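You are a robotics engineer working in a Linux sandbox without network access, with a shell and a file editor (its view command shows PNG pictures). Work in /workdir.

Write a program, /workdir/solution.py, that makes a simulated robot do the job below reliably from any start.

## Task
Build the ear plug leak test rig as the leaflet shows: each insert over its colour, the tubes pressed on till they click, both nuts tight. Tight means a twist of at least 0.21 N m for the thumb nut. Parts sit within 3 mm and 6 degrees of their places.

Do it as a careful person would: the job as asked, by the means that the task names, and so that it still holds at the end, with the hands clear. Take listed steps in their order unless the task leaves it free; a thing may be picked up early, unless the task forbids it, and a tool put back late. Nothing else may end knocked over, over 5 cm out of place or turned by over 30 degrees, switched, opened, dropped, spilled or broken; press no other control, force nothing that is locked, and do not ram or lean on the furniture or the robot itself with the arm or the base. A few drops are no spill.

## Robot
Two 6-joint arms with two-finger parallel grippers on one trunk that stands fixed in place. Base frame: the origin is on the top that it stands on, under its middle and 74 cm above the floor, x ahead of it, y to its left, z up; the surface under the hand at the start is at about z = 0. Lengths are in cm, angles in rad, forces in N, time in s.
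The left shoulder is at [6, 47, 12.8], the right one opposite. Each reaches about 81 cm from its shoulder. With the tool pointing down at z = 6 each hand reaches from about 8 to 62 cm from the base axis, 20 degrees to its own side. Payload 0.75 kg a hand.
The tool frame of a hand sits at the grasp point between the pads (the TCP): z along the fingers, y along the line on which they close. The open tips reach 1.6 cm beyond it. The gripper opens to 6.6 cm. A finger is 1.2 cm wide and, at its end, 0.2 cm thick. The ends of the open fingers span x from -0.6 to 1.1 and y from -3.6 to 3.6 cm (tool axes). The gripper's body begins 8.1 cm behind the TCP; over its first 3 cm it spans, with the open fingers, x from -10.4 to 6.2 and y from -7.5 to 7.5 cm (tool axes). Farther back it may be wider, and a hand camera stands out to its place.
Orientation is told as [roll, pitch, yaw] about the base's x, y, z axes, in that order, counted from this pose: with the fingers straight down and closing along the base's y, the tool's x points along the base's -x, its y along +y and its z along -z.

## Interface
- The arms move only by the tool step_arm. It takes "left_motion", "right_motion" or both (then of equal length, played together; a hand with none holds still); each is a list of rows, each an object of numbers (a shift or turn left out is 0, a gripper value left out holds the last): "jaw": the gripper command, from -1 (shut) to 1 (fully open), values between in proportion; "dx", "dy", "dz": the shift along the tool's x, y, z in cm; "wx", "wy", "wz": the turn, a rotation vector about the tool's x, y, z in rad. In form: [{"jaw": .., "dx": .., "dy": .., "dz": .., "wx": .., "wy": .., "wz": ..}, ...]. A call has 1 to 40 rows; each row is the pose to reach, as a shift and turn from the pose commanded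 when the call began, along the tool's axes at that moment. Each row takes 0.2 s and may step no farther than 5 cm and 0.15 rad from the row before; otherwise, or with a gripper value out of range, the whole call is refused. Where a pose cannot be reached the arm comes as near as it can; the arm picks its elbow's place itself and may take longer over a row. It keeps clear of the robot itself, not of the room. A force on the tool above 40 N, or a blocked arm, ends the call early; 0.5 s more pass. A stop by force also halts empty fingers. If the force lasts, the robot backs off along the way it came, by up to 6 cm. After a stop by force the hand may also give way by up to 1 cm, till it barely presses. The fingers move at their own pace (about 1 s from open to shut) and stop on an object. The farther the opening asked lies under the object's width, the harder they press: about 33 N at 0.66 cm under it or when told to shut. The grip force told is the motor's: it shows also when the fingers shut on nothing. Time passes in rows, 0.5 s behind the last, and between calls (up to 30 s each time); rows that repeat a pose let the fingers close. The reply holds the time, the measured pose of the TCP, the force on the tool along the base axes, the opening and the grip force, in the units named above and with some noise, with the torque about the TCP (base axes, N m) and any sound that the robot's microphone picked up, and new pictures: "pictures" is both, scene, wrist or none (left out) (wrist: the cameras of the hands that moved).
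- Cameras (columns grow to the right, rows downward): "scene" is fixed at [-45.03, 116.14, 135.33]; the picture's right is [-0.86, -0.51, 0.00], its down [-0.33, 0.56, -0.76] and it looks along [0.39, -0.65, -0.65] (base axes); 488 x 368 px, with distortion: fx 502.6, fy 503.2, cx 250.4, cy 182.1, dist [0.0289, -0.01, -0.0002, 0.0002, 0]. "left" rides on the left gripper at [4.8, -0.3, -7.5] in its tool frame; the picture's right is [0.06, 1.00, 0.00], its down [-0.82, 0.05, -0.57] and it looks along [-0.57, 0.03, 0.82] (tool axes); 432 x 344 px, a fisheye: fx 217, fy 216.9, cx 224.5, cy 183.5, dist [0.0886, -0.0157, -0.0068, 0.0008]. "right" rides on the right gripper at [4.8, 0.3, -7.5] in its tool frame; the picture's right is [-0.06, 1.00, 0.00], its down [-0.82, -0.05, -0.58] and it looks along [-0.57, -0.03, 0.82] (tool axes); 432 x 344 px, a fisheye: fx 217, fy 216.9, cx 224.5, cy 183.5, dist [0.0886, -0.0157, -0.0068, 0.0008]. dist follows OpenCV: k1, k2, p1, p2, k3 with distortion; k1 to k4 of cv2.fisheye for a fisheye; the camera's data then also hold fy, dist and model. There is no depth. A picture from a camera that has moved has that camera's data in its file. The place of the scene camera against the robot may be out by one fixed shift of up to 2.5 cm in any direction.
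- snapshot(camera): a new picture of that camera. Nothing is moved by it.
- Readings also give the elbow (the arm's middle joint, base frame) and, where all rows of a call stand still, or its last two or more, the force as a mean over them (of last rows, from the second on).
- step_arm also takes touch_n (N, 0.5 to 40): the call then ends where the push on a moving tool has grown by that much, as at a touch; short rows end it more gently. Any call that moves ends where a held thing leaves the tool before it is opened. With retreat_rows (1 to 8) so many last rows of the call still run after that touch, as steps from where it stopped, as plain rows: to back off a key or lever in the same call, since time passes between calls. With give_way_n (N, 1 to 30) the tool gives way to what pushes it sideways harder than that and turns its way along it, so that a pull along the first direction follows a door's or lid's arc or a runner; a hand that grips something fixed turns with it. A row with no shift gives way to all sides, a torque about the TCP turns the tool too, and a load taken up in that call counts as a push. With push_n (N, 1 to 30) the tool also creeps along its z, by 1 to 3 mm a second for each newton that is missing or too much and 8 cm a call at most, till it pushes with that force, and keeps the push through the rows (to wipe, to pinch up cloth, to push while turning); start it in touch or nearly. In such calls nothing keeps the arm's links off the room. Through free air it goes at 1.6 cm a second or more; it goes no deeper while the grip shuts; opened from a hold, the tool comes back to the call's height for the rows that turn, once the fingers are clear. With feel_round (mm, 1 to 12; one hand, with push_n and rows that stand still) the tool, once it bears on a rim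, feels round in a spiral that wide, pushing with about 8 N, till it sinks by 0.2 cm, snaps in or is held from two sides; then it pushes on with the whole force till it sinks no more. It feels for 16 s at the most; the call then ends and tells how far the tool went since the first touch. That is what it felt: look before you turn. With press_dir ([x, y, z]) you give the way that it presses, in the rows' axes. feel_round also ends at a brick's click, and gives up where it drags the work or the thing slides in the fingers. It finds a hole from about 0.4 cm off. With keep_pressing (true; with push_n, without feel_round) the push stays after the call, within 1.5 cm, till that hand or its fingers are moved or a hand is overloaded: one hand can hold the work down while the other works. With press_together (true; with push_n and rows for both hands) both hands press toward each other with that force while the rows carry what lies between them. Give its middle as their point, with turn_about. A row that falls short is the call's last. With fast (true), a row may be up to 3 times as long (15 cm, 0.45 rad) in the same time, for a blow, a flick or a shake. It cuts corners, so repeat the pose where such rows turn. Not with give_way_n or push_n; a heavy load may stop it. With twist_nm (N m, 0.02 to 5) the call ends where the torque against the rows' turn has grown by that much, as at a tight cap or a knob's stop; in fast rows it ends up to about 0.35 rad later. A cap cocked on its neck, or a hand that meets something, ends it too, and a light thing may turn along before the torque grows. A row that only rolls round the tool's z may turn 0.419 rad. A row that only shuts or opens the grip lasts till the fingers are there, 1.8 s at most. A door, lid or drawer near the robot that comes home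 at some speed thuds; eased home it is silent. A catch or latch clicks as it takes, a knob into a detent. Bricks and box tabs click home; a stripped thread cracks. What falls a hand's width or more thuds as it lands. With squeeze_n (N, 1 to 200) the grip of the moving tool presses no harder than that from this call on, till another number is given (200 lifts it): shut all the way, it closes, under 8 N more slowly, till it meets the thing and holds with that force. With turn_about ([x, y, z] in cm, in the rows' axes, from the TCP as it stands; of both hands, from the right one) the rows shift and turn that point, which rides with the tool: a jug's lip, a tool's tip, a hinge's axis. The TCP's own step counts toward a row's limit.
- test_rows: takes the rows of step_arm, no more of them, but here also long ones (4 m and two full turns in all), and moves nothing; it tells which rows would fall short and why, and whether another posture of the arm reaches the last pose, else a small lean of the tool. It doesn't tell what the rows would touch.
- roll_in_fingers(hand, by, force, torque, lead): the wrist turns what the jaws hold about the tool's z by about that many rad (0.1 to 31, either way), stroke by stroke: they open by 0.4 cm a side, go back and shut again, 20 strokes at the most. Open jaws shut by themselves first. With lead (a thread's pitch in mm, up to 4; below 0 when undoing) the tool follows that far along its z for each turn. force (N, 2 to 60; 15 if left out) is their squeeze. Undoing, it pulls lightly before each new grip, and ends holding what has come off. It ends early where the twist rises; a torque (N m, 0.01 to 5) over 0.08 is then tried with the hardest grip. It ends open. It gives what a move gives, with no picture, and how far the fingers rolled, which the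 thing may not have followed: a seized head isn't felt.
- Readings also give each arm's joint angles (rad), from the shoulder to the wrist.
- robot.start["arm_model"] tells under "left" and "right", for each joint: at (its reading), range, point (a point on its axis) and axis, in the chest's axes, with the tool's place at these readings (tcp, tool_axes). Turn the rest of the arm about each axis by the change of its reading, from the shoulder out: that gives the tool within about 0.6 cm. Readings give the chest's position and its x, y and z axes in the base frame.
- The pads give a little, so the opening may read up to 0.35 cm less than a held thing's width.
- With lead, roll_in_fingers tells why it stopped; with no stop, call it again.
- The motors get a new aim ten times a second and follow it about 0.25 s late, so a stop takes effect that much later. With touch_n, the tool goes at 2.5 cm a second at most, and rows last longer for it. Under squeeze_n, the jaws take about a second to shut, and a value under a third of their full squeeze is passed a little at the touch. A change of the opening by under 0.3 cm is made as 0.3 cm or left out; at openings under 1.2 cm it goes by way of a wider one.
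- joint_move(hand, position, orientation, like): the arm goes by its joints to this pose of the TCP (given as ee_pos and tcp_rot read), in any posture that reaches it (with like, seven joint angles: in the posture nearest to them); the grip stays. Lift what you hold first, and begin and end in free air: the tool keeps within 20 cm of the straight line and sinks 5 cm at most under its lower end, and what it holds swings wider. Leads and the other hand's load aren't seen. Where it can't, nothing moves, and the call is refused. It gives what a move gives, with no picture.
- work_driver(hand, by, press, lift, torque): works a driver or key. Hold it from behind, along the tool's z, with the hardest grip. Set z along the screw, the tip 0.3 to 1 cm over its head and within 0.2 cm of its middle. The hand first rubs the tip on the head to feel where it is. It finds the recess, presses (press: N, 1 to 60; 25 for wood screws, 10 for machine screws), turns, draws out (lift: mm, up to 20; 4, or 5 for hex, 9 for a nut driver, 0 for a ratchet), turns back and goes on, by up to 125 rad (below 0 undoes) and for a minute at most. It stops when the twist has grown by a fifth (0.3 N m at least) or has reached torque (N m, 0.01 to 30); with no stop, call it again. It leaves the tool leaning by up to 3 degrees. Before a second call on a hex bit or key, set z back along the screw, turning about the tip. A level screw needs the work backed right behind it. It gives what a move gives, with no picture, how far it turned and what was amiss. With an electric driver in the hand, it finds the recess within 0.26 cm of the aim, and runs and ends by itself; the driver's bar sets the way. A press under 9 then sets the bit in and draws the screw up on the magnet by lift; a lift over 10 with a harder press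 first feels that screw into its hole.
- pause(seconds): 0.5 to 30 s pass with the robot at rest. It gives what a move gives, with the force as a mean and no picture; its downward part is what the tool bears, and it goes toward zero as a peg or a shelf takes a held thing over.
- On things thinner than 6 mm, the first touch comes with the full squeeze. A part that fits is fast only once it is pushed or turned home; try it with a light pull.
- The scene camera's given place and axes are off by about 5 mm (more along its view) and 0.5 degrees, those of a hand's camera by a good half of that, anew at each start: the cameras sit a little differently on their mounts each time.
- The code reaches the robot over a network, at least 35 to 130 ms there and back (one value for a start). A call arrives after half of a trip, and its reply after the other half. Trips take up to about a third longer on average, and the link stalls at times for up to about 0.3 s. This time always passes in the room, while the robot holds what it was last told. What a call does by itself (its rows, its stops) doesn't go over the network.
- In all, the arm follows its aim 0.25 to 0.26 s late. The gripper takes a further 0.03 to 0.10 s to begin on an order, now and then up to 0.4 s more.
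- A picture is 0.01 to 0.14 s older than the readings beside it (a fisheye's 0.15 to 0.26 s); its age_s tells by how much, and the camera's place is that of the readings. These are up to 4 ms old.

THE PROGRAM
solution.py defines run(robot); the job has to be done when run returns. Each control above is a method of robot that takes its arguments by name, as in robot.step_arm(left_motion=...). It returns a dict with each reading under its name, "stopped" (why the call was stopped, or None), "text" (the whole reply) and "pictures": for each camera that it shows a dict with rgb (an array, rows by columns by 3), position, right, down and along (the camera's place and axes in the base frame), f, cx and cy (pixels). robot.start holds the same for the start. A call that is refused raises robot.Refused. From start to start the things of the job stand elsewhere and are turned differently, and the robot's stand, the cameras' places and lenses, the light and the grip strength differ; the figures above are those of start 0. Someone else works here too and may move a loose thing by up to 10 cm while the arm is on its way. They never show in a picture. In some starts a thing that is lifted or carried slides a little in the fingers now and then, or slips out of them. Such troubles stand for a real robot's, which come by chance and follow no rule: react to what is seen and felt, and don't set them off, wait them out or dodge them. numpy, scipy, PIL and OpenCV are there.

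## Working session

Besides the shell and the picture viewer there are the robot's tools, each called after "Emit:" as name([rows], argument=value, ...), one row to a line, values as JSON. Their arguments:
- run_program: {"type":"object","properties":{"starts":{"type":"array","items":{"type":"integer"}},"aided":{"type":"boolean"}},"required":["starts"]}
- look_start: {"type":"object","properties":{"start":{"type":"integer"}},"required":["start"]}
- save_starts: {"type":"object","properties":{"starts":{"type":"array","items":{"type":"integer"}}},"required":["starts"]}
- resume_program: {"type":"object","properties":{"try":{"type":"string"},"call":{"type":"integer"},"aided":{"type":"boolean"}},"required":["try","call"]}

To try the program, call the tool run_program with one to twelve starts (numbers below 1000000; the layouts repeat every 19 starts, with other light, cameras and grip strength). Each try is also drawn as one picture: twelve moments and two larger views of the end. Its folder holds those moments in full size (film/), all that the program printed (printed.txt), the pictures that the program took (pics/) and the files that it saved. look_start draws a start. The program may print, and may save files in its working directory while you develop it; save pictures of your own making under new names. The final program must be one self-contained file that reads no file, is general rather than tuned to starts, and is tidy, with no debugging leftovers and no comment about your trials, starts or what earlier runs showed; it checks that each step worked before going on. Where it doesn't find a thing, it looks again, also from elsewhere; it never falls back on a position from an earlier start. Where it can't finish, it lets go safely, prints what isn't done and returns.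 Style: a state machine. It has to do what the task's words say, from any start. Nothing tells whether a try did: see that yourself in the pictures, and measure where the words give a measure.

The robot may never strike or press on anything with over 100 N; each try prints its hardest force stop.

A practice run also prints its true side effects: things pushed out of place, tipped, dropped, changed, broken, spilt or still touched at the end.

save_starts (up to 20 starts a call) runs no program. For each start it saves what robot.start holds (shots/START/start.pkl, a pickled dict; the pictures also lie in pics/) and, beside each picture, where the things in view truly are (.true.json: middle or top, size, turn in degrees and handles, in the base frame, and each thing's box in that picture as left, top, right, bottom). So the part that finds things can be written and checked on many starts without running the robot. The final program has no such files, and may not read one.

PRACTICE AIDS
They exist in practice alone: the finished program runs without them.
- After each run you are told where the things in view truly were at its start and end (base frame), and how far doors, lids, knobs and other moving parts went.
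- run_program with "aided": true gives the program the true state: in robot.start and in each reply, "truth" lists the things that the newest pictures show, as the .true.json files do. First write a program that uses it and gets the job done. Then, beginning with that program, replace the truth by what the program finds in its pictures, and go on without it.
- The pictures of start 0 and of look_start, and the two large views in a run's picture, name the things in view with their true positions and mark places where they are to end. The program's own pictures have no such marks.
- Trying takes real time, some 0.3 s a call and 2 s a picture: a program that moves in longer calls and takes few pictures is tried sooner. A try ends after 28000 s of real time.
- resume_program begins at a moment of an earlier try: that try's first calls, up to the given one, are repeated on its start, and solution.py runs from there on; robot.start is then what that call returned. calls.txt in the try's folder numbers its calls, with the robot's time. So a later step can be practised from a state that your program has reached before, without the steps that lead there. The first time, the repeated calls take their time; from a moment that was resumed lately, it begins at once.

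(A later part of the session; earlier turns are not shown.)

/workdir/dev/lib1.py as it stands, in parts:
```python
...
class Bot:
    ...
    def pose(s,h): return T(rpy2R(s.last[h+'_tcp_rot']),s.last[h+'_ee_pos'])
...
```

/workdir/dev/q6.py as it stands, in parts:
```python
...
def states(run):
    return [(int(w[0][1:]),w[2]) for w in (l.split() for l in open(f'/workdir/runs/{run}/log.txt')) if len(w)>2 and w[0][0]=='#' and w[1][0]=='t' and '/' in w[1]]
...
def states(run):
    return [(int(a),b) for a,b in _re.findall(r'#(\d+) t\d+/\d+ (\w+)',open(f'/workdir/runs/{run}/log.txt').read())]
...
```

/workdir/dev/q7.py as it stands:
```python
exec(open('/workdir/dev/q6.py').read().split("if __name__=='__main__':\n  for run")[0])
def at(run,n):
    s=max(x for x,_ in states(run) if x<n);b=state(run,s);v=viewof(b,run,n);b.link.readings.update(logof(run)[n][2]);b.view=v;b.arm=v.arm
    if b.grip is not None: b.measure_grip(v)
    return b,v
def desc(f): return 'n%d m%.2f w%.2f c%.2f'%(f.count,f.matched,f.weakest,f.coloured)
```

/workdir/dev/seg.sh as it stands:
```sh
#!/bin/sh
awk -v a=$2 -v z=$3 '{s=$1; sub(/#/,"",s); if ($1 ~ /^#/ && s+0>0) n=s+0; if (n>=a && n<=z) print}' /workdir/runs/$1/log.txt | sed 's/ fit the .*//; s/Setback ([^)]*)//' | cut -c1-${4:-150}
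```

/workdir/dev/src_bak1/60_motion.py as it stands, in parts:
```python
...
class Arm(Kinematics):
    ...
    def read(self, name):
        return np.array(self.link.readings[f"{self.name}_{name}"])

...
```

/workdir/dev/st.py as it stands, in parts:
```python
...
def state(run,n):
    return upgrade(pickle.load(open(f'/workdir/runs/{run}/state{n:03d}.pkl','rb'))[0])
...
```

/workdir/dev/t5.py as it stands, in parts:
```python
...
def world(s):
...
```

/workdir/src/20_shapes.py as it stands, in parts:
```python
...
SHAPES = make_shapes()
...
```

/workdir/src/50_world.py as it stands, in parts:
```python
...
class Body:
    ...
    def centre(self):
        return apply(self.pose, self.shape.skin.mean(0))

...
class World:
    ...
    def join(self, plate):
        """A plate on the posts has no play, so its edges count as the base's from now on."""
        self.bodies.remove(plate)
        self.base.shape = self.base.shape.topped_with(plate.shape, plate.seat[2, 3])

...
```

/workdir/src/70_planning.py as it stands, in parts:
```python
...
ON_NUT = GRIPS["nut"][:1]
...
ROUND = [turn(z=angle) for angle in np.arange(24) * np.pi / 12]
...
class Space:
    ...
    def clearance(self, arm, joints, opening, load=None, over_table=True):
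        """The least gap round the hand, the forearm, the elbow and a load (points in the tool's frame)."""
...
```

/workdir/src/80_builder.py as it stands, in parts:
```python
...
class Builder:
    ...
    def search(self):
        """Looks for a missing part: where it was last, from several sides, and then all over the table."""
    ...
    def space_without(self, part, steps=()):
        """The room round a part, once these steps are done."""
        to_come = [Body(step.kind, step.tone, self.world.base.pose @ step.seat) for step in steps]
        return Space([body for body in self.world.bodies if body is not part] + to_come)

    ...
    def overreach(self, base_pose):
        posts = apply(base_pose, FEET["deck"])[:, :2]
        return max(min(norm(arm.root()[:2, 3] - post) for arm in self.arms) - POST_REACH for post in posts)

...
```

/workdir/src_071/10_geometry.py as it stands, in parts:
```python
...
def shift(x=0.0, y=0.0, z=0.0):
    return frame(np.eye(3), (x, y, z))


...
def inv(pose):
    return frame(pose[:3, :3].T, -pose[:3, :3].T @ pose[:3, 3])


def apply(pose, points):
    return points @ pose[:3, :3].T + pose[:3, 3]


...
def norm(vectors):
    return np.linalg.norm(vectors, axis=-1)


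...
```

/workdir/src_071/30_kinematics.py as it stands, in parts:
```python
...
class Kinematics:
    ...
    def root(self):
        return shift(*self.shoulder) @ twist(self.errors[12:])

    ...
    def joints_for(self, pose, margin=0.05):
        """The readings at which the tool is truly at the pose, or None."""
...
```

View /workdir/runs/072_start112/film.png

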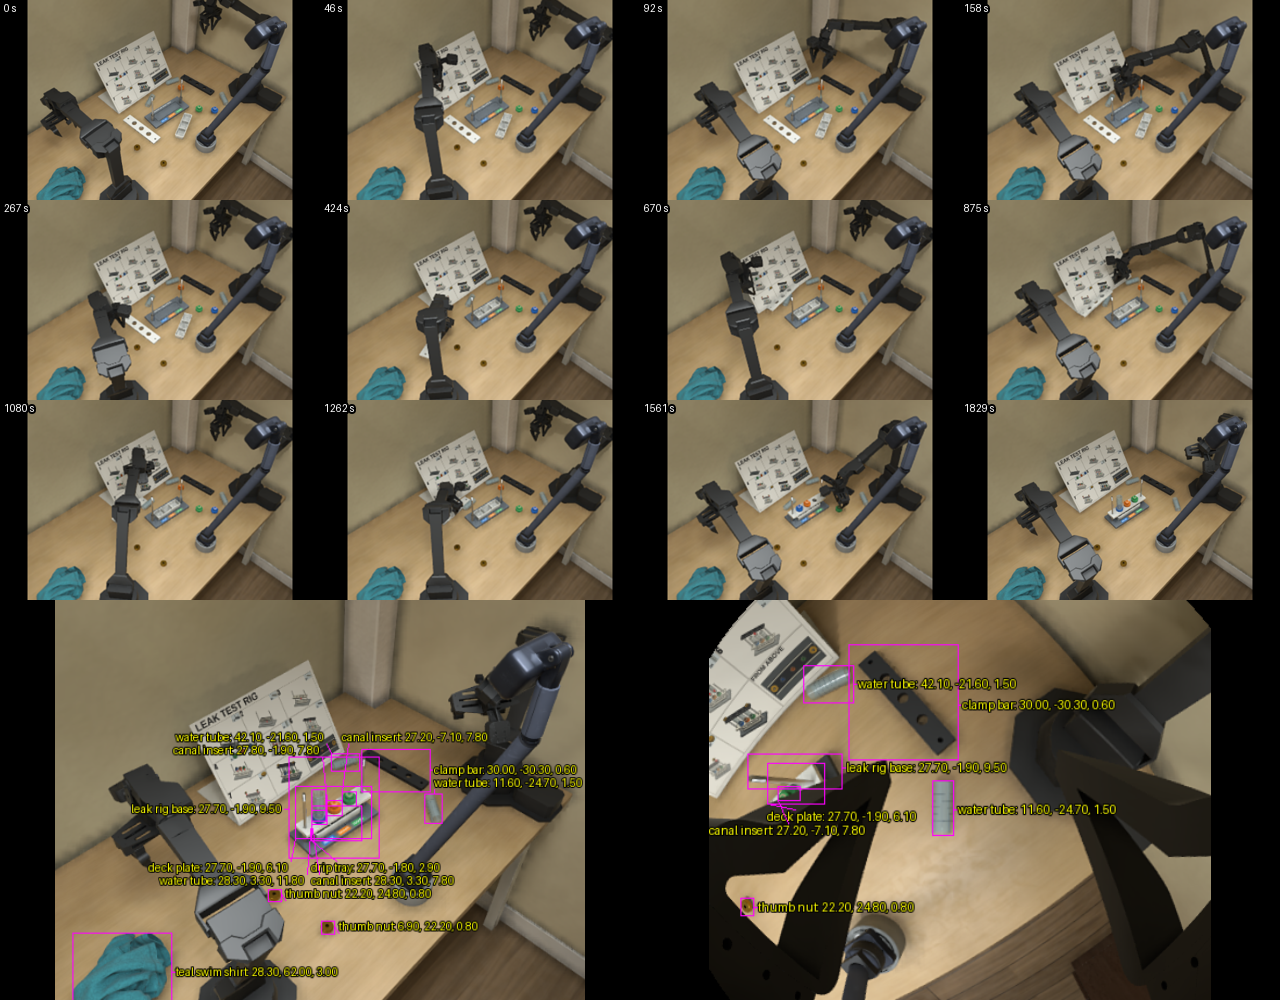

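```bash
cd /workdir; dev/seg.sh 072_start113 640 776 | cut -c1-200 | head -40; cat > dev/q19.py <<'E'
exec(open('/workdir/dev/q7.py').read())
run='072_start113'
for n in sorted(set(n for n,s in states(run) if s in('run_down','tighten')))[:5]:
    b=state(run,n);p=b.part;sp=b.space_without(p)
    print(n,b.step,p.pose[:3,3],b.world.base.pose[:3,3],[(x.centre.round(1),) for x in b.world.bodies if x.kind=='leaflet'])
    for arm in b.arms:
        out=[]
        for sym in ROUND[::2]:
            tool=p.pose@sym@ON_NUT[0][1];r=''
            for h in (0,1.5,3,4.5,6,9):
                j=arm.joints_for(shift(z=h)@tool)
                r+='-' if j is None else '%.1f/%.1f '%(sp.clearance(arm,j,4.5,over_table=False),sp.clearance(arm,j,4.5,apply(inv(sym@ON_NUT[0][1]),SHAPES['nut'].skin))) if h in(0,3) else '+'
            out.append(r)
        print('  ',arm.name,'%.1f'%norm((arm.root()[:3,3]-p.pose[:3,3])[:2]),out[:6])
E
python dev/q19.py; cat src/30_kinematics.py
```

```text
#676 t1568/1789 plan tighten the nut at x = 9.8
#676 t1568/1789 tighten tighten the nut at x = 9.8
   #681 look B
0.04 0.04 0.05 0.03 0.06 0.08 0.03 0.05 0.04 0.03 0.07 0.02 0.08 0.09 0.07 0.07 0.10 0.06 0.05 0.06 0.04 0.05 0.09 0.09 0.07 0.08 0.07 0.09 0.08 0.01 
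#755 t1663/1979 plan tighten the nut at x = -9.8
#755 t1663/1979 tighten tighten the nut at x = -9.8
SETBACK : no arm reaches the part on the rig
#755 t1663/1980 recover tighten the nut at x = -9.8
   #757 look Bl
#757 t1667/1983 plan tighten the nut at x = -9.8
#757 t1667/1983 tighten tighten the nut at x = -9.8
SETBACK : no arm reaches the part on the rig
#757 t1667/1984 recover tighten the nut at x = -9.8
   #759 look Bl
#759 t1672/1988 plan tighten the nut at x = -9.8
#759 t1672/1988 tighten tighten the nut at x = -9.8
SETBACK : no arm reaches the part on the rig
#759 t1672/1989 recover tighten the nut at x = -9.8
   #761 look Bl
#761 t1676/1992 plan tighten the nut at x = -9.8
#761 t1676/1992 tighten tighten the nut at x = -9.8
SETBACK : no arm reaches the part on the rig
#761 t1676/1993 recover tighten the nut at x = -9.8
   #763 look Bl
#763 t1681/1996 plan tighten the nut at x = -9.8
#763 t1681/1996 tighten tighten the nut at x = -9.8
SETBACK : no arm reaches the part on the rig
#763 t1681/1997 recover tighten the nut at x = -9.8
   #765 look Bl
#765 t1685/2000 plan tighten the nut at x = -9.8
#765 t1685/2000 tighten tighten the nut at x = -9.8
SETBACK : no arm reaches the part on the rig
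#765 t1685/2001 recover tighten the nut at x = -9.8
   #767 look Bl
#767 t1690/2004 plan tighten the nut at x = -9.8
#767 t1690/2004 tighten tighten the nut at x = -9.8
SETBACK : no arm reaches the part on the rig
#767 t1690/2005 recover tighten the nut at x = -9.8
   #769 look Bl
#769 t1694/2008 plan tighten the nut at x = -9.8
514 fit the nut at x = -9.8 [32.87  2.7  17.75] [32.71 -7.09  0.  ] [(array([58.3, -9.4, 13.5]),)]
   left 51.8 ['1.1/0.5 +2.9/1.8 ---', '1.1/0.5 +2.9/1.8 ---', '1.1/0.5 +2.9/1.8 ---', '1.1/0.5 +2.9/1.8 ---', '1.1/0.5 +2.9/1.8 ---', '1.2/0.5 +2.9/1.8 ---']
   right 56.6 ['------', '------', '------', '------', '------', '------']
616 fit the nut at x = 9.8 [ 32.56 -16.87  17.75] [32.71 -7.07  0.  ] [(array([58.3, -9.4, 13.5]),)]
   left 69.2 ['------', '------', '------', '------', '------', '------']
   right 40.2 ['1.1/0.4 +2.9/1.8 +++', '1.2/0.4 +2.9/1.8 +++', '1.2/0.4 +2.9/1.8 +++', '1.1/0.4 +2.9/1.8 +++', '1.1/0.4 +2.9/1.8 +++', '1.1/0.4 +2.9/1.8 +++']
676 tighten the nut at x = 9.8 [ 32.47 -17.12  17.05] [32.77 -7.32  0.  ] [(array([58.3, -9.4, 13.5]),)]
   left 69.4 ['------', '------', '------', '------', '------', '------']
   right 40.0 ['0.5/0.0 +2.4/1.2 +++', '0.5/0.0 +2.4/1.2 +++', '0.5/0.0 +2.4/1.2 +++', '0.5/0.0 +2.4/1.2 +++', '0.5/0.0 +2.4/1.2 +++', '0.5/0.0 +2.4/1.2 +++']
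755 tighten the nut at x = -9.8 [33.08  2.45 17.05] [32.75 -7.34  0.  ] [(array([58.3, -9.4, 13.5]),)]
   left 52.1 ['0.5/0.0 +2.4/1.2 ---', '0.5/0.0 +2.4/1.2 ---', '0.5/0.0 +2.4/1.2 ---', '0.5/0.0 +2.4/1.2 ---', '0.5/0.0 +2.4/1.2 ---', '0.6/0.0 +2.4/1.2 ---']
   right 56.4 ['------', '------', '------', '------', '------', '------']
757 tighten the nut at x = -9.8 [33.12  2.44 17.05] [32.77 -7.36  0.  ] [(array([58.3, -9.4, 13.5]),)]
   left 52.2 ['0.5/0.0 +2.4/1.2 ---', '0.5/0.0 +2.4/1.2 ---', '0.5/0.0 +2.4/1.2 ---', '0.5/0.0 +2.4/1.2 ---', '0.5/0.0 +2.4/1.2 ---', '0.6/0.0 +2.4/1.2 ---']
   right 56.4 ['------', '------', '------', '------', '------', '------']
# -------------------------------------------------------------------------------- kinematics

UPPER_ARM, FOREARM, HAND_LENGTH = np.array([5.96, 0.0, 30.0]), 30.0, 19.97
JOINT_LOW = np.array([-3.05, -1.81, 0.035, -3.05, 0.12, -3.05])
JOINT_HIGH = np.array([3.05, 1.22, 3.1, 3.05, 2.199, 3.05])
# Expected size of the errors: six joint offsets, the camera's mount, the shoulder's place.
CALIBRATION_SIGMA = np.array([0.02, 0.012, 0.012, 0.05, 0.04, 0.04,
                              0.006, 0.006, 0.006, 0.3, 0.3, 0.45,
                              0.002, 0.002, 0.002, 0.5, 0.3, 0.3])


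class Kinematics:
    """One arm: where its readings say it is, and where it truly is after calibration."""

    def __init__(self, name):
        self.name = name
        self.side = 1 if name == "left" else -1
        self.shoulder = np.array([6.0, 47.0 * self.side, 12.8])
        self.errors = np.zeros(18)
        self.mounts = []  # the camera's place on the tool, as each picture gave it
        self.mount_doubt = 22  # pixels by which the fingers may show off their place

    def read_joints(self, reply):
        attitude = Rotation.from_euler("xyz", reply[self.name + "_tcp_rot"]).as_matrix()
        pose = frame(attitude, reply[self.name + "_ee_pos"] - self.shoulder) @ DOWN
        joints = self.nominal_joints(pose)
        told = np.delete(reply[self.name + "_joint angles"], 2)
        return told if joints is None or abs(joints - told).max() > 0.01 else (joints + told) / 2

    def links(self, joints):
        """The frame behind each joint and then the tool's, from the shoulder."""
        hand = -self.side
        steps = [turn(z=hand * joints[0]), turn(y=joints[1]), frame(rot((0, joints[2], 0)), UPPER_ARM),
                 frame(rot((0, 0, hand * joints[3])), (0, 0, FOREARM)), turn(y=joints[4]),
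                 turn(z=hand * joints[5]), shift(z=HAND_LENGTH)]
        return list(itertools.accumulate(steps, np.matmul))

    def nominal_tool(self, joints):
        return shift(*self.shoulder) @ self.links(joints)[-1]

    def nominal_joints(self, pose):
        """Joint angles for a pose that is given from the shoulder, or None out of reach."""
        upper, bend = norm(UPPER_ARM), np.arctan2(UPPER_ARM[0], UPPER_ARM[2])
        wrist = pose[:3, 3] - HAND_LENGTH * pose[:3, 2]
        cosine = (wrist @ wrist - upper ** 2 - FOREARM ** 2) / (2 * upper * FOREARM)
        if abs(cosine) > 1:
            return None
        elbow, bearing = np.arccos(cosine), np.arctan2(wrist[1], wrist[0])
        lean = np.arctan2(np.hypot(*wrist[:2]), wrist[2]) - np.arctan2(FOREARM * np.sin(elbow), upper + FOREARM * cosine)
        rest = (rot((0, 0, bearing)) @ rot((0, lean + elbow, 0))).T @ pose[:3, :3]
        hand = -self.side
        return np.array([hand * bearing, lean - bend, elbow + bend, hand * np.arctan2(rest[1, 2], rest[0, 2]),
                         np.arccos(np.clip(rest[2, 2], -1, 1)), hand * np.arctan2(rest[2, 1], -rest[2, 0])])

    def root(self):
        return shift(*self.shoulder) @ twist(self.errors[12:])

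    def mount(self):
        return twist(np.mean(self.mounts, axis=0)) @ twist(self.errors[6:12])

    def true_links(self, joints):
        return self.root() @ np.array(self.links(joints + self.errors[:6]))

    def tool(self, joints):
        return self.true_links(joints)[-1]

    def joints_for(self, pose, margin=0.05):
        """The readings at which the tool is truly at the pose, or None."""
        joints = self.nominal_joints(inv(self.root()) @ pose)
        if joints is None:
            return None
        joints = joints - self.errors[:6]
        inside = np.all(joints > JOINT_LOW + margin) and np.all(joints < JOINT_HIGH - margin)
        return joints if inside and joints[2] > 0.3 + margin else None

    def jacobian(self, links):
        """The hand's twist in the base frame for a turn of each joint."""
        about = np.array([2, 1, 1, 2, 1, 2])
        axes = links[np.arange(6), :3, about] * np.where(about == 2, -self.side, 1)[:, None]
        return np.c_[axes, np.cross(links[:6, :3, 3], axes)].T

    def camera(self, joints, mount):
        """The camera's pose, and its twist in the base frame for each calibration value."""
        links = self.true_links(joints)
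        pose = links[-1] @ mount @ twist(self.errors[6:12])
        return pose, np.hstack([self.jacobian(links), adjoint(pose), adjoint(self.root())])
```

```bash
cd /workdir; grep -n -A4 " tow " runs/072_start113/log.txt | cut -c1-150; cat > dev/q20.py <<'E'
exec(open('/workdir/dev/q7.py').read())
import glob
for run in sys.argv[1:]:
    S=states(run);ns=[n for n,s in S if s=='tow']
    if not ns: continue
    n=ns[-1];k=[i for i,x in enumerate(S) if x==(n,'tow')][0]
    b=state(run,n);a=state(run,S[k+1][0]);c=state(run,S[k+2][0])
    fin=state(run,S[-1][0])
    o0=b.overreach(b.world.base.pose)
    if o0>-0.5: print(run,'over %.1f planned %.1f seen %.1f end %.1f'%(o0,a.overreach(a.world.base.pose),c.overreach(c.world.base.pose),fin.overreach(fin.world.base.pose)),(a.world.base.pose-b.world.base.pose)[:2,3],(c.world.base.pose-b.world.base.pose)[:2,3],b.arm.name)
E
python dev/q20.py $(cd runs; ls -d 072* 071* 060* 053*)
```

```text
63:#167 t459/528 tow fit the deck at x = 0.0
64-#168 t466/537 release fit the deck at x = 0.0
65-   #175 look Bliiin base d 11.2 12.5 0.5
66-#175 t480/547 plan fit the deck at x = 0.0
67-#175 t480/547 check fit the deck at x = 0.0
053_start65 over 1.9 planned -0.2 seen 0.6 end 0.3 [0.  2.4] [0.5  1.71] right
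053_start71 over -0.0 planned -0.0 seen -0.0 end -0.1 [0. 0.] [-0.  0.] left
053_start75 over 3.8 planned 0.2 seen 1.6 end 1.5 [-1.38  3.33] [-0.33  2.31] right
060_start84 over 1.9 planned -0.1 seen 0.7 end 0.7 [0.  2.4] [0.29 1.52] right
060_start90 over -0.0 planned -0.0 seen -0.0 end -0.2 [0. 0.] [-0.  0.] left
060_start91 over -0.2 planned -0.2 seen -0.2 end -0.1 [0. 0.] [ 0.01 -0.01] left
060_start94 over 3.7 planned 0.2 seen 1.6 end 1.6 [-1.38  3.33] [-0.26  2.33] right
071_start103 over 2.0 planned -0.1 seen 0.6 end 0.5 [0.  2.4] [0.3  1.75] right
071_start96 over 2.0 planned -0.3 seen 1.0 end 1.1 [-0.92  2.22] [0.12 1.28] right
072_start109 over 0.0 planned 0.0 seen 0.0 end -0.6 [0. 0.] [ 0. -0.] left
072_start110 over -0.2 planned -0.2 seen -0.1 end 0.4 [0. 0.] [ 0.01 -0.  ] left
072_start113 over 3.8 planned 0.2 seen 1.8 end 2.2 [-1.38  3.33] [-0.14  2.2 ] right
072_start115 over 2.1 planned -0.2 seen 1.1 end 0.2 [-0.92  2.22] [-0.06  1.23] right
```

```bash
cd /workdir; cat > dev/q21.py <<'E'
import re,glob,sys,collections
for pre in sys.argv[1:]:
    C=collections.defaultdict(list)
    for f in sorted(glob.glob(f'/workdir/runs/{pre}*/log.txt')):
        cur=None;tilt=0;st=f.split('start')[1].split('/')[0]
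        for l in open(f):
            m=re.search(r'#(\d+) t\d+/\d+ (\w+) (.*)',l)
            if 'cost' in l and 'tilt' in l: tilt=int(re.search(r'tilt (-?\d+)',l)[1]);arm=l.split()[0][0]
            if m:
                if cur and n: C[cur].append((n,st,arm,tilt))
                cur=m[3].split(' at ')[0].split()[-1] if m[2]=='seat' else None;n=0
            elif cur and ' look ' in l: n+=1
    for k,v in C.items():
        print(pre,k,'mean %.2f'%(sum(x[0] for x in v)/len(v)),len(v),[f'{x[0]}@{x[1]}{x[2]}{x[3]}' for x in v if x[0]>(5 if k in('deck','bar') else 2)])
E
python dev/q21.py 060 071 072; dev/seg.sh 072_start110 700 990 | cut -c1-120 | grep -v "plan$"| head -70
```

```text
060 tray mean 2.25 12 ['16@92l-14']
060 deck mean 2.92 12 ['11@87l-14']
060 insert mean 1.11 36 []
060 tube mean 1.03 36 []
060 bar mean 2.83 12 []
060 nut mean 1.29 24 ['3@92l0', '3@95l-45']
071 tray mean 1.00 12 []
071 deck mean 2.42 12 []
071 insert mean 1.08 36 []
071 tube mean 1.56 34 ['7@105r-58', '5@96r-58', '7@99r-58']
071 bar mean 3.00 11 ['10@103r0']
071 nut mean 3.07 27 ['10@103r0', '5@104l0', '4@96l0', '3@97l-45', '10@99l-34', '18@99l-34', '6@99l-33', '5@99l-33']
072 tray mean 1.17 12 []
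072 deck mean 2.42 12 []
072 insert mean 1.06 36 []
072 tube mean 2.00 34 ['5@108r-58', '14@116r-58', '11@118r-58', '4@120l-58']
072 bar mean 2.64 11 ['6@120r0']
072 nut mean 3.15 26 ['16@110r-45', '16@110r-45', '9@114l-45', '16@114l-47', '3@115l0']
   #704 look Bl base d 0.3 0.1 -0.1 miss [[-2.1, 1.19, 1.16]] Fz 2.1
   #715 look Bl base d 0.2 0.3 -0.1 miss [[-1.43, -0.34, 1.19]] Fz 0.7
   #721 look Bl miss [[0.59, -0.76, 1.17]] Fz 2.8
   #728 look Bl base d 0.2 -0.3 -0.0 miss [[1.42, -0.12, 1.22]] Fz 0.2
SETBACK : the part does not go in
#728 t1617/1919 recover
   #731 look B base d 0.2 -0.5 -0.0 miss [[1.46, -0.32, 16.24]] Fz -2.4
#731 t1629/1932 reroute
    right [27.75 14.43  0.71] cost 1.6 1.2 tilt -45 h 5.5 3.75 
#731 t1629/1933 carry
   #733 look Bl base d -0.4 0.0 0.1 miss [[1.32, 0.83, 3.79]] Fz -0.3
#733 t1635/1940 arrive
   #735 look Bl base d -1.1 0.9 0.2 miss [[-0.61, -1.72, 3.86]] Fz -3.3
#735 t1640/1945 seat
   #743 look Bl base d -0.9 0.5 0.2 miss [[1.57, 0.55, 1.15]] Fz 3.3
   #754 look Bl base d -0.5 -0.3 0.1 miss [[-0.06, 1.22, 1.18]] Fz 1.8
   #763 look Bl base d -0.3 -0.2 0.1 miss [[2.2, 0.71, 1.16]] Fz 0.4
   #770 look Bl miss [[0.93, 2.3, 1.15]] Fz 3.3
   #776 look Bl miss [[-0.01, 1.35, 1.18]] Fz 0.5
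   #782 look Bl base d -0.3 -0.2 0.0 miss [[0.06, 0.54, 1.2]] Fz 2.8
   #788 look Bl base d -0.4 -0.2 0.1 miss [[1.29, -0.27, 1.15]] Fz 3.7
   #794 look Bl miss [[1.02, 0.56, 1.17]] Fz 0.9
   #805 look Bl miss [[2.61, 0.9, 1.21]] Fz -0.8
   #816 look Bl miss [[1.67, 1.72, 1.15]] Fz 2.4
   #826 look Bl base d 0.0 0.3 0.0 miss [[1.33, 3.64, 1.2]] Fz 0.4
   #837 look Bl base d -0.1 0.4 0.0 miss [[-0.95, 2.52, 1.16]] Fz 3.6
   #845 look Bl miss [[-0.97, 0.78, 1.18]] Fz 2.8
   #856 look Bl miss [[-0.17, -0.37, 1.19]] Fz 3.0
   #864 look Bl grip d [ 0.  -0.2  0.1 -4.2  0.6  0.9] miss [[-1.12, -4.74, 1.26]] Fz 3.3
   #875 look Bl miss [[2.72, -0.67, 1.26]] Fz 0.1
SETBACK : the part does not go in
#875 t1786/2212 recover
   #877 look Bl miss [[3.21, -1.22, 3.24]] Fz -0.9
#877 t1791/2219 reroute
    right [27.75 14.43  0.71] cost 1.6 0.8 tilt -44 h 5.5 5.5 [ 20. -24.]
#877 t1791/2223 carry
#877 t1791/2223 arrive
   #879 look B miss [[0.64, -0.32, 5.4]] Fz -2.5
#879 t1802/2235 seat
#885 t1817/2248 release
   #892 look Bn
#892 t1829/2257 choose
    right [ 20.11 -23.93   0.71] cost 0.5 1.0 tilt -0 h 5.5 3.75 
#892 t1829/2259 approach
   #895 look Bn
#895 t1841/2267 grasp
   #903 look B
#903 t1861/2284 carry
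   #905 look Bl miss [[0.26, -0.21, 3.62]] Fz 1.1
#905 t1868/2292 arrive
   #907 look Bl miss [[-1.04, -0.05, 3.94]] Fz 0.0
#907 t1872/2297 seat
   #916 look Bl miss [[0.82, -0.13, 0.76]] Fz -2.6
#917 t1886/2313 release
   #924 look Bl
#924 t1898/2327 check
#924 t1898/2327 run_down
   #928 look B
0.02    #938 look B
0.03    #944 look B
0.04    #949 look B
0.04    #958 look B
0.03    #964 look B
0.03    #969 look B
0.06 #977 t2013/2485 advance
#977 t2013/2485 plan tighten the nut at x = 9.8
#977 t2013/2485 tighten tighten the nut at x = 9.8
   #982 look B
0.02 0.02 0.05 0.01 0.09 0.04 0.04 0.08 0.08 0.08 0.08 0.02 0.07 0.08 0.06 0.05 0.08 0.01 0.07 0.05 0.06 0.04 0.06 0.08 
```

```bash
cd /workdir; cat >> dev/q21.py <<'E'
    for k in('nut','tube'):
        D=collections.defaultdict(list)
        for n,st,arm,t in C[k]: D[int(round(t/11.0)*11)].append(n)
        print('  ',k,{t:''.join('%x'%min(n,15) for n in v) for t,v in sorted(D.items())})
E
python dev/q21.py 047 053 060 071 072 | grep -v "tray\|deck\|bar\|insert"; dev/seg.sh 072_start116 290 470 | cut -c1-120 | grep -A16 "seat$" | grep "look\|seat" | head -40
```

```text
047 tube mean 1.06 33 []
047 nut mean 1.68 22 ['11@53r-34']
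   nut {-33: '1b1121', -22: '2', 0: '1221111111112', 22: '1', 33: '1'}
   tube {-55: '1111111111111111111211111111111', 33: '2', 55: '1'}
053 tube mean 1.10 41 ['3@75r-58']
053 nut mean 1.79 24 ['10@60l-45', '6@65l0']
   nut {-44: 'a11', -33: '1111', 0: '126112112112111', 22: '1', 33: '2'}
   tube {-55: '1111111111112111211111111111311', -33: '11', 33: '1', 44: '1', 55: '111111'}
060 tube mean 1.03 36 []
060 nut mean 1.29 24 ['3@92l0', '3@95l-45']
   nut {-44: '113', -33: '1112', 0: '1111111121131112', 33: '1'}
   tube {-55: '111111111111111112111111111111', 33: '1', 44: '1', 55: '1111'}
071 tube mean 1.56 34 ['7@105r-58', '5@96r-58', '7@99r-58']
071 nut mean 3.07 27 ['10@103r0', '5@104l0', '4@96l0', '3@97l-45', '10@99l-34', '18@99l-34', '6@99l-33', '5@99l-33']
   nut {-44: '131', -33: '1af65', 0: '1111a5114221211', 22: '11', 33: '1', 44: '1'}
   tube {-55: '11211111111711111151111121711', 33: '1', 55: '1211'}
072 tube mean 2.00 34 ['5@108r-58', '14@116r-58', '11@118r-58', '4@120l-58']
072 nut mean 3.15 26 ['16@110r-45', '16@110r-45', '9@114l-45', '16@114l-47', '3@115l0']
   nut {-44: '1ff9f12', -33: '111', -22: '1', 0: '111111111131111'}
   tube {-55: '51211111111111121111e1111b1242', 55: '1111'}
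#369 t922/1105 seat
   #382 look Bt
#382 t949/1132 look_ahead
   #385 look Bbt
   #393 look Bb
   #395 look Bbtn
   #397 look B miss [[0.12, -0.44, 6.37]] Fz -0.1
#397 t999/1182 seat
   #404 look B miss [[1.23, -0.78, 0.39]] Fz 0.0
   #412 look B
   #414 look Bltn
   #437 look Bltn
#437 t1070/1269 look_ahead
#451 t1114/1309 seat
   #464 look Bt
#464 t1142/1337 look_ahead
   #467 look Bbt
```

```bash
cd /workdir; diff -r src_good060 src_071 | grep "^[<>]" | cut -c1-170 | head -90; for r in 072_start116 072_start118 071_start105; do echo $r; awk '/ seat fit the tube/{p=1;n=0;s=""} /release/{if(p&&n>3)print s;p=0} p{s=s"\n"substr($0,1,110); if(/look/)n++}' runs/$r/log.txt; done
```

```text
> # The same for things that have fallen so that they stand on edge or on end.
> UPENDED = {"deck": (shift(y=0.5, z=2.5) @ turn(x=np.pi / 2), 22.4, 2.4), "tube": (np.eye(4), 3.4, 3.4),
>            "bar": (shift(y=0.6, z=2.0) @ turn(x=np.pi / 2), 22.4, 2.2)}
<     def candidates(self, kind, tone, count):
<         """The likeliest resting poses of a thing, best first."""
<         rest, length, width = RESTING[kind]
>     def candidates(self, kind, tone, count, rest, length, width):
>         """The likeliest poses of a thing that rests in the given way, best first."""
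<             for pose in plan.candidates(kind, tone, count + 3):
>             ways = [RESTING[kind]] + ([UPENDED[kind]] if fallen and kind in UPENDED else [])
>             for pose in itertools.chain(*(plan.candidates(kind, tone, count + 3, *way) for way in ways)):
> SHOVE = 6.0     # how far a part is pushed that no grip reaches
> POKER = 0.4     # the opening of the fingers for that
<     def station(self, arm, kind, pose, grip, symmetry, rise, least=0.3):
<         """The station for this grip on a part at the pose, or None. The part has to rise by rise at least."""
<         tool = pose @ symmetry @ grip
<         opening = open_for(kind)
<         level = abs(tool[2, 1]) < (0.5 if SHAPES[kind].boxes else 0.135)
<         if not (level and from_above(tool)) or apply(tool, fingers(opening))[..., 2].min() < -0.2:
<             return None
<         load, tightest, strain = apply(inv(symmetry @ grip), SHAPES[kind].skin), self.CAP, 0
>     def way_up(self, arm, tool, opening, load=None, rise=LIFT, least=0.3):
>         """The upright way from the tool's pose into free air, rise high at least: (height, joints, cost), or None."""
>         tightest, strain = self.CAP, 0
<                 return Station(arm, grip, symmetry, height, joints, cost)
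>                 return height, joints, cost
>     def station(self, arm, kind, pose, grip, symmetry, rise, least=0.3):
>         """The station for this grip on a part at the pose, or None."""
>         tool, opening = pose @ symmetry @ grip, open_for(kind)
>         level = abs(tool[2, 1]) < (0.5 if SHAPES[kind].boxes else 0.135)
>         if not (level and from_above(tool)) or apply(tool, fingers(opening))[..., 2].min() < -0.2:
>             return None
>         way = self.way_up(arm, tool, opening, apply(inv(symmetry @ grip), SHAPES[kind].skin), rise, least)
>         return way and Station(arm, grip, symmetry, *way)
> 
> 
>     def shove(self, arms, part, with_part):
>         """How to push a part into the open, or over if it stands on edge: (arm, joints above the start, start, shift)."""
>         skin, ways = apply(part.pose, part.shape.skin), []
>         middle = np.r_[part.centre[:2], 0.6 * skin[:, 2].max()]
>         for way in ring(1.0, 16):
>             room = self.gap(skin + np.outer(np.arange(SHOVE), way)[:, None]).min(1)
>             behind = ((middle - skin[abs(np.cross(skin - middle, way)[:, 2]) < 1.2]) @ way).max()
>             if room.min() > min(room[0], 0.5) - 0.15:
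>                 strain = min(norm(arm.shoulder - middle - SHOVE * way) for arm in arms)
>                 ways.append((0.3 * behind + 0.1 * strain - min(room[-1], 4), way, middle - behind * way))
>         for _, way, touch in sorted(ways, key=lambda option: option[0]):
>             options = []
>             for arm, yaw, pitch, gap in itertools.product(arms, np.arange(12) * np.pi / 6, (-0.5, 0, 0.5), (1.3, 2.8)):
>                 start = pointing_down(touch - gap * way, yaw, pitch) @ shift(*-FINGERTIP)
>                 if (down := with_part.way_up(arm, start, POKER)) and all(
>                         self.way_up(arm, shift(*way * far) @ start, POKER) for far in (2, 4, SHOVE + gap - 1)):
>                     options.append((down[2], arm, down[1], start, way * (SHOVE + gap - 1)))
>             if options:
>                 return min(options, key=lambda option: option[0])[1:]
>         raise Setback("the part lies out of reach")
< # Torques as the wrist reads them, with 0.03 N m of its own friction: the aim for a nut, and the least that will do.
< TIGHT, JUST_TIGHT = 0.31, 0.26
> # Torques as the wrist reads them: the aim for a nut, and the least that will do. The wrist's own friction is
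> # 0.03 N m of that, and a nut resists undoing with about four fifths of the rest.
> TIGHT, JUST_TIGHT = 0.39, 0.32
<         height = self.space.headroom(arm, arm.opening, self.load())
>         height = self.space.headroom(arm, FULL_OPENING if self.grip is None else arm.opening, self.load())
<         if not picks or not drops or len(self.chosen) > 2 * MAX_SETBACKS:
>         if not drops or len(self.chosen) > 2 * MAX_SETBACKS:
>         if not picks:
>             return self.dislodge
>     def dislodge(self):
>         """Pushes a part that no grip reaches with the fingertips; it is then looked for anew."""
>         part, others, self.space = self.part, self.space, Space(self.world.bodies)
>         arm, top, start, way = others.shove(self.arms, part, self.space)
>         self.chosen.append((arm, None))
>         self.engage(arm)
>         self.arm.set_opening(POKER)
>         self.travel(top)
>         arm.straight(start, 0.5)
>         part.pose, self.space = shift(*way) @ part.pose, others
>         self.world.lose(part)
>         for share in (1, 0.8):
>             arm.straight(shift(*share * way) @ start, 0.25)
>         return self.recover
> 
<         for _ in range(4):
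>         for _ in range(6):
<                 self.turn_nut(0.07 if torques[-1] < 0.2 else 0.04, 0.04)
>                 self.turn_nut(0.07 if torques[-1] < 0.25 else 0.04, 0.04)
072_start116

#239 t667/762 seat fit the tube at x = -5.2
   #247 look Bnn miss [[1.21, 0.05, 1.03]] Fz 1.9
   #254 look Bnn miss [[-0.28, 1.28, 1.02]] Fz 1.1
   #259 look Bnn miss [[0.31, 1.1, 1.01]] Fz 3.3
   #263 look Bnn grip d [-0.2  1.3 -0.  -1.1 -0.   0.1] miss [[0.01, 0.08, 0.9]] Fz 1.7
   #272 look Bnn miss [[-1.67, 1.89, 1.04]] Fz 2.6
   #277 look Bnn miss [[-0.34, -1.62, 0.81]] Fz -1.1
   #284 look Bnn miss [[0.28, -0.05, 0.94]] Fz 0.8
   #290 look Bnn miss [[1.01, 0.51, 1.04]] Fz 1.9
   #297 look Bnn grip d [ 0.4  1.9  0.  -1.8  0.2  0.2] miss [[0.65, -0.85, 0.81]] Fz -0.8
   #301 look n miss [[1.77, 3.08, 1.03]] Fz 4.6
   #308 look Bn miss [[-0.27, 2.44, 1.01]] Fz 1.1
   #313 look Bn grip d [-0.1  1.7  0.  -1.4 -0.1  0.1] miss [[-1.48, 2.54, 1.03]] Fz 3.1
   #319 look Bn miss [[-1.98, 0.8, 1.02]] Fz 1.8
   #326 look Bnn grip d [-0.1  1.1  0.  -0.9 -0.1  0. ] miss [[0.35, -2.58, 0.48]] Fz -1.8
072_start118

#229 t601/699 seat fit the tube at x = -5.2
   #236 look Bn grip d [ 0.   0.9 -0.  -0.8  0.2  0.1] miss [[0.55, 0.53, 0.99]] Fz 5.1
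   #244 look Bn miss [[-0.97, 1.17, 1.02]] Fz 1.4
   #249 look Bn grip d [-0.1  1.2 -0.  -0.7  0.1  0.1] miss [[-0.43, 1.73, 1.03]] Fz 3.2
   #255 look Bn grip d [ 0.   0.9  0.  -0.8  0.   0.1] miss [[0.13, 0.81, 1.04]] Fz 0.9
   #262 look Bn grip d [ 0.1  0.7  0.  -0.9 -0.   0.2] miss [[-0.57, 1.45, 1.06]] Fz 1.9
   #267 look Bn miss [[-1.58, 0.51, 1.04]] Fz 1.2
   #273 look Bn grip d [-0.   0.8 -0.  -0.6  0.   0. ] miss [[0.54, -1.38, 0.82]] Fz 0.4
   #277 look Bn miss [[-1.43, 2.17, 1.05]] Fz 4.8
   #282 look Bn grip d [-0.1  1.1 -0.  -0.7 -0.1  0. ] miss [[0.34, 1.67, 0.9]] Fz 1.6
   #288 look Bn grip d [-0.2  1.7 -0.  -1.  -0.2 -0.1] miss [[1.15, 1.81, 0.96]] Fz 2.1
   #292 look Bn grip d [-0.   1.6 -0.  -1.3 -0.   0.1] miss [[0.31, -0.12, 0.52]] Fz -0.2
071_start105

#233 t607/748 seat fit the tube at x = -5.2
   #240 look Btnn miss [[1.15, 0.79, 1.02]] Fz 0.9
   #247 look Btnn miss [[0.3, 0.75, 1.01]] Fz 3.1
   #256 look Btnn miss [[1.32, -0.32, 0.79]] Fz 0.0
   #260 look Btnn grip d [ 0.3  1.7  0.  -1.5  0.1  0.2] miss [[1.05, -0.44, 0.72]] Fz -0.2
   #266 look Btnn miss [[0.06, 0.96, 1.03]] Fz 0.2
   #275 look Btnn miss [[0.16, 0.73, 1.03]] Fz 0.5
   #281 look Btnn miss [[0.43, -0.17, 0.41]] Fz 0.0
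```

```bash
cd /workdir; cat > dev/q22.py <<'E'
import re,glob,sys,collections
import numpy as np
kind=sys.argv[1];first=[];rest=[]
for pre in sys.argv[2:]:
    for f in sorted(glob.glob(f'/workdir/runs/{pre}*/log.txt')):
        cur=None;st=f.split('start')[1].split('/')[0];L=[]
        for l in open(f):
            m=re.search(r'#(\d+) t\d+/\d+ (\w+) (.*)',l)
            if m:
                if len(L)==1: first.append(L[0])
                elif L: print(st,' '.join('%.2f(%+.0f)'%x[2:] for x in L),'at',L[-1][:2])
                L=[];cur=m[2]=='seat' and kind in m[3]
            elif cur and ' miss [[' in l:
                v=eval(l.split('miss ')[1].split(' Fz')[0])[0];L.append((*v,float(l.split('Fz')[1])))
F=np.array(first);print(len(F),'first try: height',np.percentile(F[:,2],[0,10,50,90,100]),'xy',F[:,:2].mean(0),F[:,:2].std(0))
E
python dev/q22.py tube 060 071 072 | cut -c1-220; python dev/q22.py insert 060 071 072;  python dev/q22.py nut 060 071 072 | cut -c1-220
```

```text
91 1.06(+4) 0.40(-1) at (-0.78, -1.19)
100 0.96(+2) 0.44(-1) at (0.11, 0.02)
103 1.07(+1) 0.39(-1) at (-0.96, 1.14)
105 1.02(+1) 1.01(+3) 0.79(+0) 0.72(-0) 1.03(+0) 1.03(+0) 0.41(+0) at (0.43, -0.17)
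96 1.13(+0) 1.01(+1) 1.00(+2) 0.93(+4) 0.32(-1) at (-0.45, -1.34)
98 0.81(+0) 0.42(-1) at (0.65, 0.03)
99 0.73(-0) 1.00(+4) 1.01(+3) 0.80(+3) 1.02(+3) 0.85(-0) 0.28(-3) at (0.26, -2.19)
108 1.06(+3) 1.07(+2) 0.96(+1) 0.82(-1) 0.41(-0) at (-0.54, 0.16)
109 1.01(+4) 0.12(+0) at (0.14, -1.82)
114 1.02(+4) 0.42(-1) at (0.79, -0.21)
116 1.03(+2) 1.02(+1) 1.01(+3) 0.90(+2) 1.04(+3) 0.81(-1) 0.94(+1) 1.04(+2) 0.81(-1) 1.03(+5) 1.01(+1) 1.03(+3) 1.02(+2) 0.48(-2) at (0.35, -2.58)
118 0.99(+5) 1.02(+1) 1.03(+3) 1.04(+1) 1.06(+2) 1.04(+1) 0.82(+0) 1.05(+5) 0.90(+2) 0.96(+2) 0.52(-0) at (0.31, -0.12)
118 0.77(+0) 0.53(-1) at (-0.64, 0.39)
120 0.82(-0) 0.80(+0) 1.02(+0) 0.44(-1) at (-0.53, 0.48)
120 0.94(+0) 0.58(-1) at (1.1, 0.28)
89 first try: height [0.08  0.236 0.39  0.55  0.64 ] xy [ 0.07550562 -0.45640449] [0.67869672 1.05044479]
84 0.78(-4) 0.62(-2) at (0.34, 0.5)
87 0.99(+0) 0.59(-0) at (-0.41, -0.08)
90 0.97(+5) 0.43(-0) at (-0.26, 0.36)
92 0.80(+1) 0.56(-2) at (-0.31, -0.1)
100 0.85(-1) 0.58(-3) at (0.01, 0.28)
104 0.63(-1) 0.26(-1) at (0.16, 0.48)
98 0.79(+1) 0.40(+0) at (0.04, -0.08)
110 1.05(+3) 0.45(+1) at (-0.4, 0.79)
114 1.05(+2) 0.47(-1) at (-0.07, 0.29)
99 first try: height [0.19 0.34 0.53 0.64 0.77] xy [-0.03020202 -0.00909091] [0.43104285 0.57204417]
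90 0.94(-6) 0.38(+1) at (0.39, 0.51)
92 0.72(+0) 0.59(-4) 0.49(-2) at (-0.51, -0.46)
93 0.70(-3) 0.61(+1) at (-0.23, -0.48)
95 1.30(+2) 0.75(-2) at (0.88, -0.28)
95 0.86(-2) 0.70(-3) 0.47(-3) at (0.88, -0.56)
103 1.23(+1) 1.23(+3) 1.23(+7) 1.26(-2) 1.27(+4) 1.20(+9) 1.17(+4) 1.19(+5) 0.79(-1) 0.27(+1) at (1.79, 1.62)
104 1.28(+6) 1.31(+8) 1.32(+2) 1.30(+2) 0.84(-0) at (-0.79, -0.38)
96 0.76(-5) 0.62(-5) 0.64(+2) 0.64(-3) at (1.04, -0.68)
96 1.20(+1) 0.64(-3) at (0.88, -0.06)
96 0.80(-3) 0.71(-1) at (1.58, -0.62)
97 0.72(-1) 0.47(-3) 0.71(+0) at (0.07, -1.03)
98 0.87(-1) 0.54(+3) at (0.04, -0.27)
99 1.25(-2) 1.28(+2) 1.25(+5) 1.25(-0) 1.27(-2) 1.26(+3) 0.97(-6) 0.64(-5) 0.62(-1) 0.67(+1) at (-2.65, -1.99)
99 1.18(+1) 1.22(-2) 1.20(+3) 1.19(+4) 1.18(-1) 1.14(+7) 1.15(-1) 1.43(-4) 1.12(-3) 1.12(+7) 1.10(-1) 1.14(+4) 1.10(+6) 1.08(-2) 0.90(-5) 0.90(-0) 0.66(+2) 1.05(+0) at (-2.21, -2.03)
99 1.09(-1) 1.09(+1) 1.03(+0) 1.05(+1) 1.07(+4) 1.07(-2) at (0.16, 1.39)
99 1.06(+4) 1.02(-1) 1.07(-2) 0.99(+3) 1.03(-2) at (0.59, 0.9)
110 1.34(+2) 1.10(+5) 1.12(-0) 1.16(-0) 1.16(+1) 1.22(+0) 1.19(+1) 1.18(+1) 1.16(+2) 1.18(+4) 1.19(+1) 1.20(+0) 1.16(+2) 1.19(+1) 1.17(+3) 1.22(+0) at (1.42, -0.12)
110 1.15(+3) 1.18(+2) 1.16(+0) 1.15(+3) 1.18(+0) 1.20(+3) 1.15(+4) 1.17(+1) 1.21(-1) 1.15(+2) 1.20(+0) 1.16(+4) 1.18(+3) 1.19(+3) 1.26(+3) 1.26(+0) at (2.72, -0.67)
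114 1.04(-1) 1.26(+2) 1.28(-1) 1.32(+3) 1.24(-3) 0.70(-3) 0.75(-1) 1.20(+5) 1.20(+4) at (0.9, -0.12)
114 1.16(-0) 1.24(-2) 1.16(+3) 1.23(-0) 1.18(-1) 1.22(-0) 1.24(+0) 1.19(-0) 1.19(+1) 1.22(-0) 1.17(+1) 1.20(+0) 1.17(+3) 1.20(-0) 1.17(+2) 1.15(+1) at (1.28, -2.11)
115 1.35(+12) 1.31(+3) 0.68(-5) at (1.56, -0.54)
117 0.64(-0) 0.36(-2) at (1.04, -0.83)
55 first try: height [0.52 0.62 0.79 0.95 0.99] xy [0.19672727 0.05781818] [0.53481366 0.55802799]
```

```bash
cd /workdir; ls runs/072_start110/v6[0-4]*.jpg runs/072_start114/v[67][0-9]*.jpg | tr '\n' ' ' | sed 's/runs.072_//g'; python - <<'E'
import cv2,numpy as np,glob
fs=['runs/072_start110/v733.jpg','runs/072_start110/v735.jpg','runs/072_start110/v743.jpg','runs/072_start110/v837.jpg']+sorted(glob.glob('runs/072_start114/v6[89]*.jpg'))[:4]
ims=[cv2.imread(f)[60:520,220:680] for f in fs]
while len(ims)<8: ims.append(ims[0]*0)
cv2.imwrite('dev/m.png',np.vstack([np.hstack(ims[:4]),np.hstack(ims[4:])]))
E
```

```text
start110/v602.jpg start110/v611.jpg start110/v622.jpg start110/v633.jpg start110/v639.jpg start110/v648.jpg start114/v607.jpg start114/v615.jpg start114/v617.jpg start114/v619.jpg start114/v629.jpg start114/v636.jpg start114/v643.jpg start114/v654.jpg start114/v661.jpg start114/v672.jpg start114/v674.jpg start114/v677.jpg start114/v680.jpg start114/v683.jpg start114/v685.jpg start114/v687.jpg start114/v699.jpg start114/v708.jpg start114/v717.jpg start114/v726.jpg start114/v732.jpg start114/v738.jpg start114/v744.jpg start114/v751.jpg start114/v757.jpg start114/v768.jpg start114/v779.jpg start114/v785.jpg start114/v794.jpg 
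```

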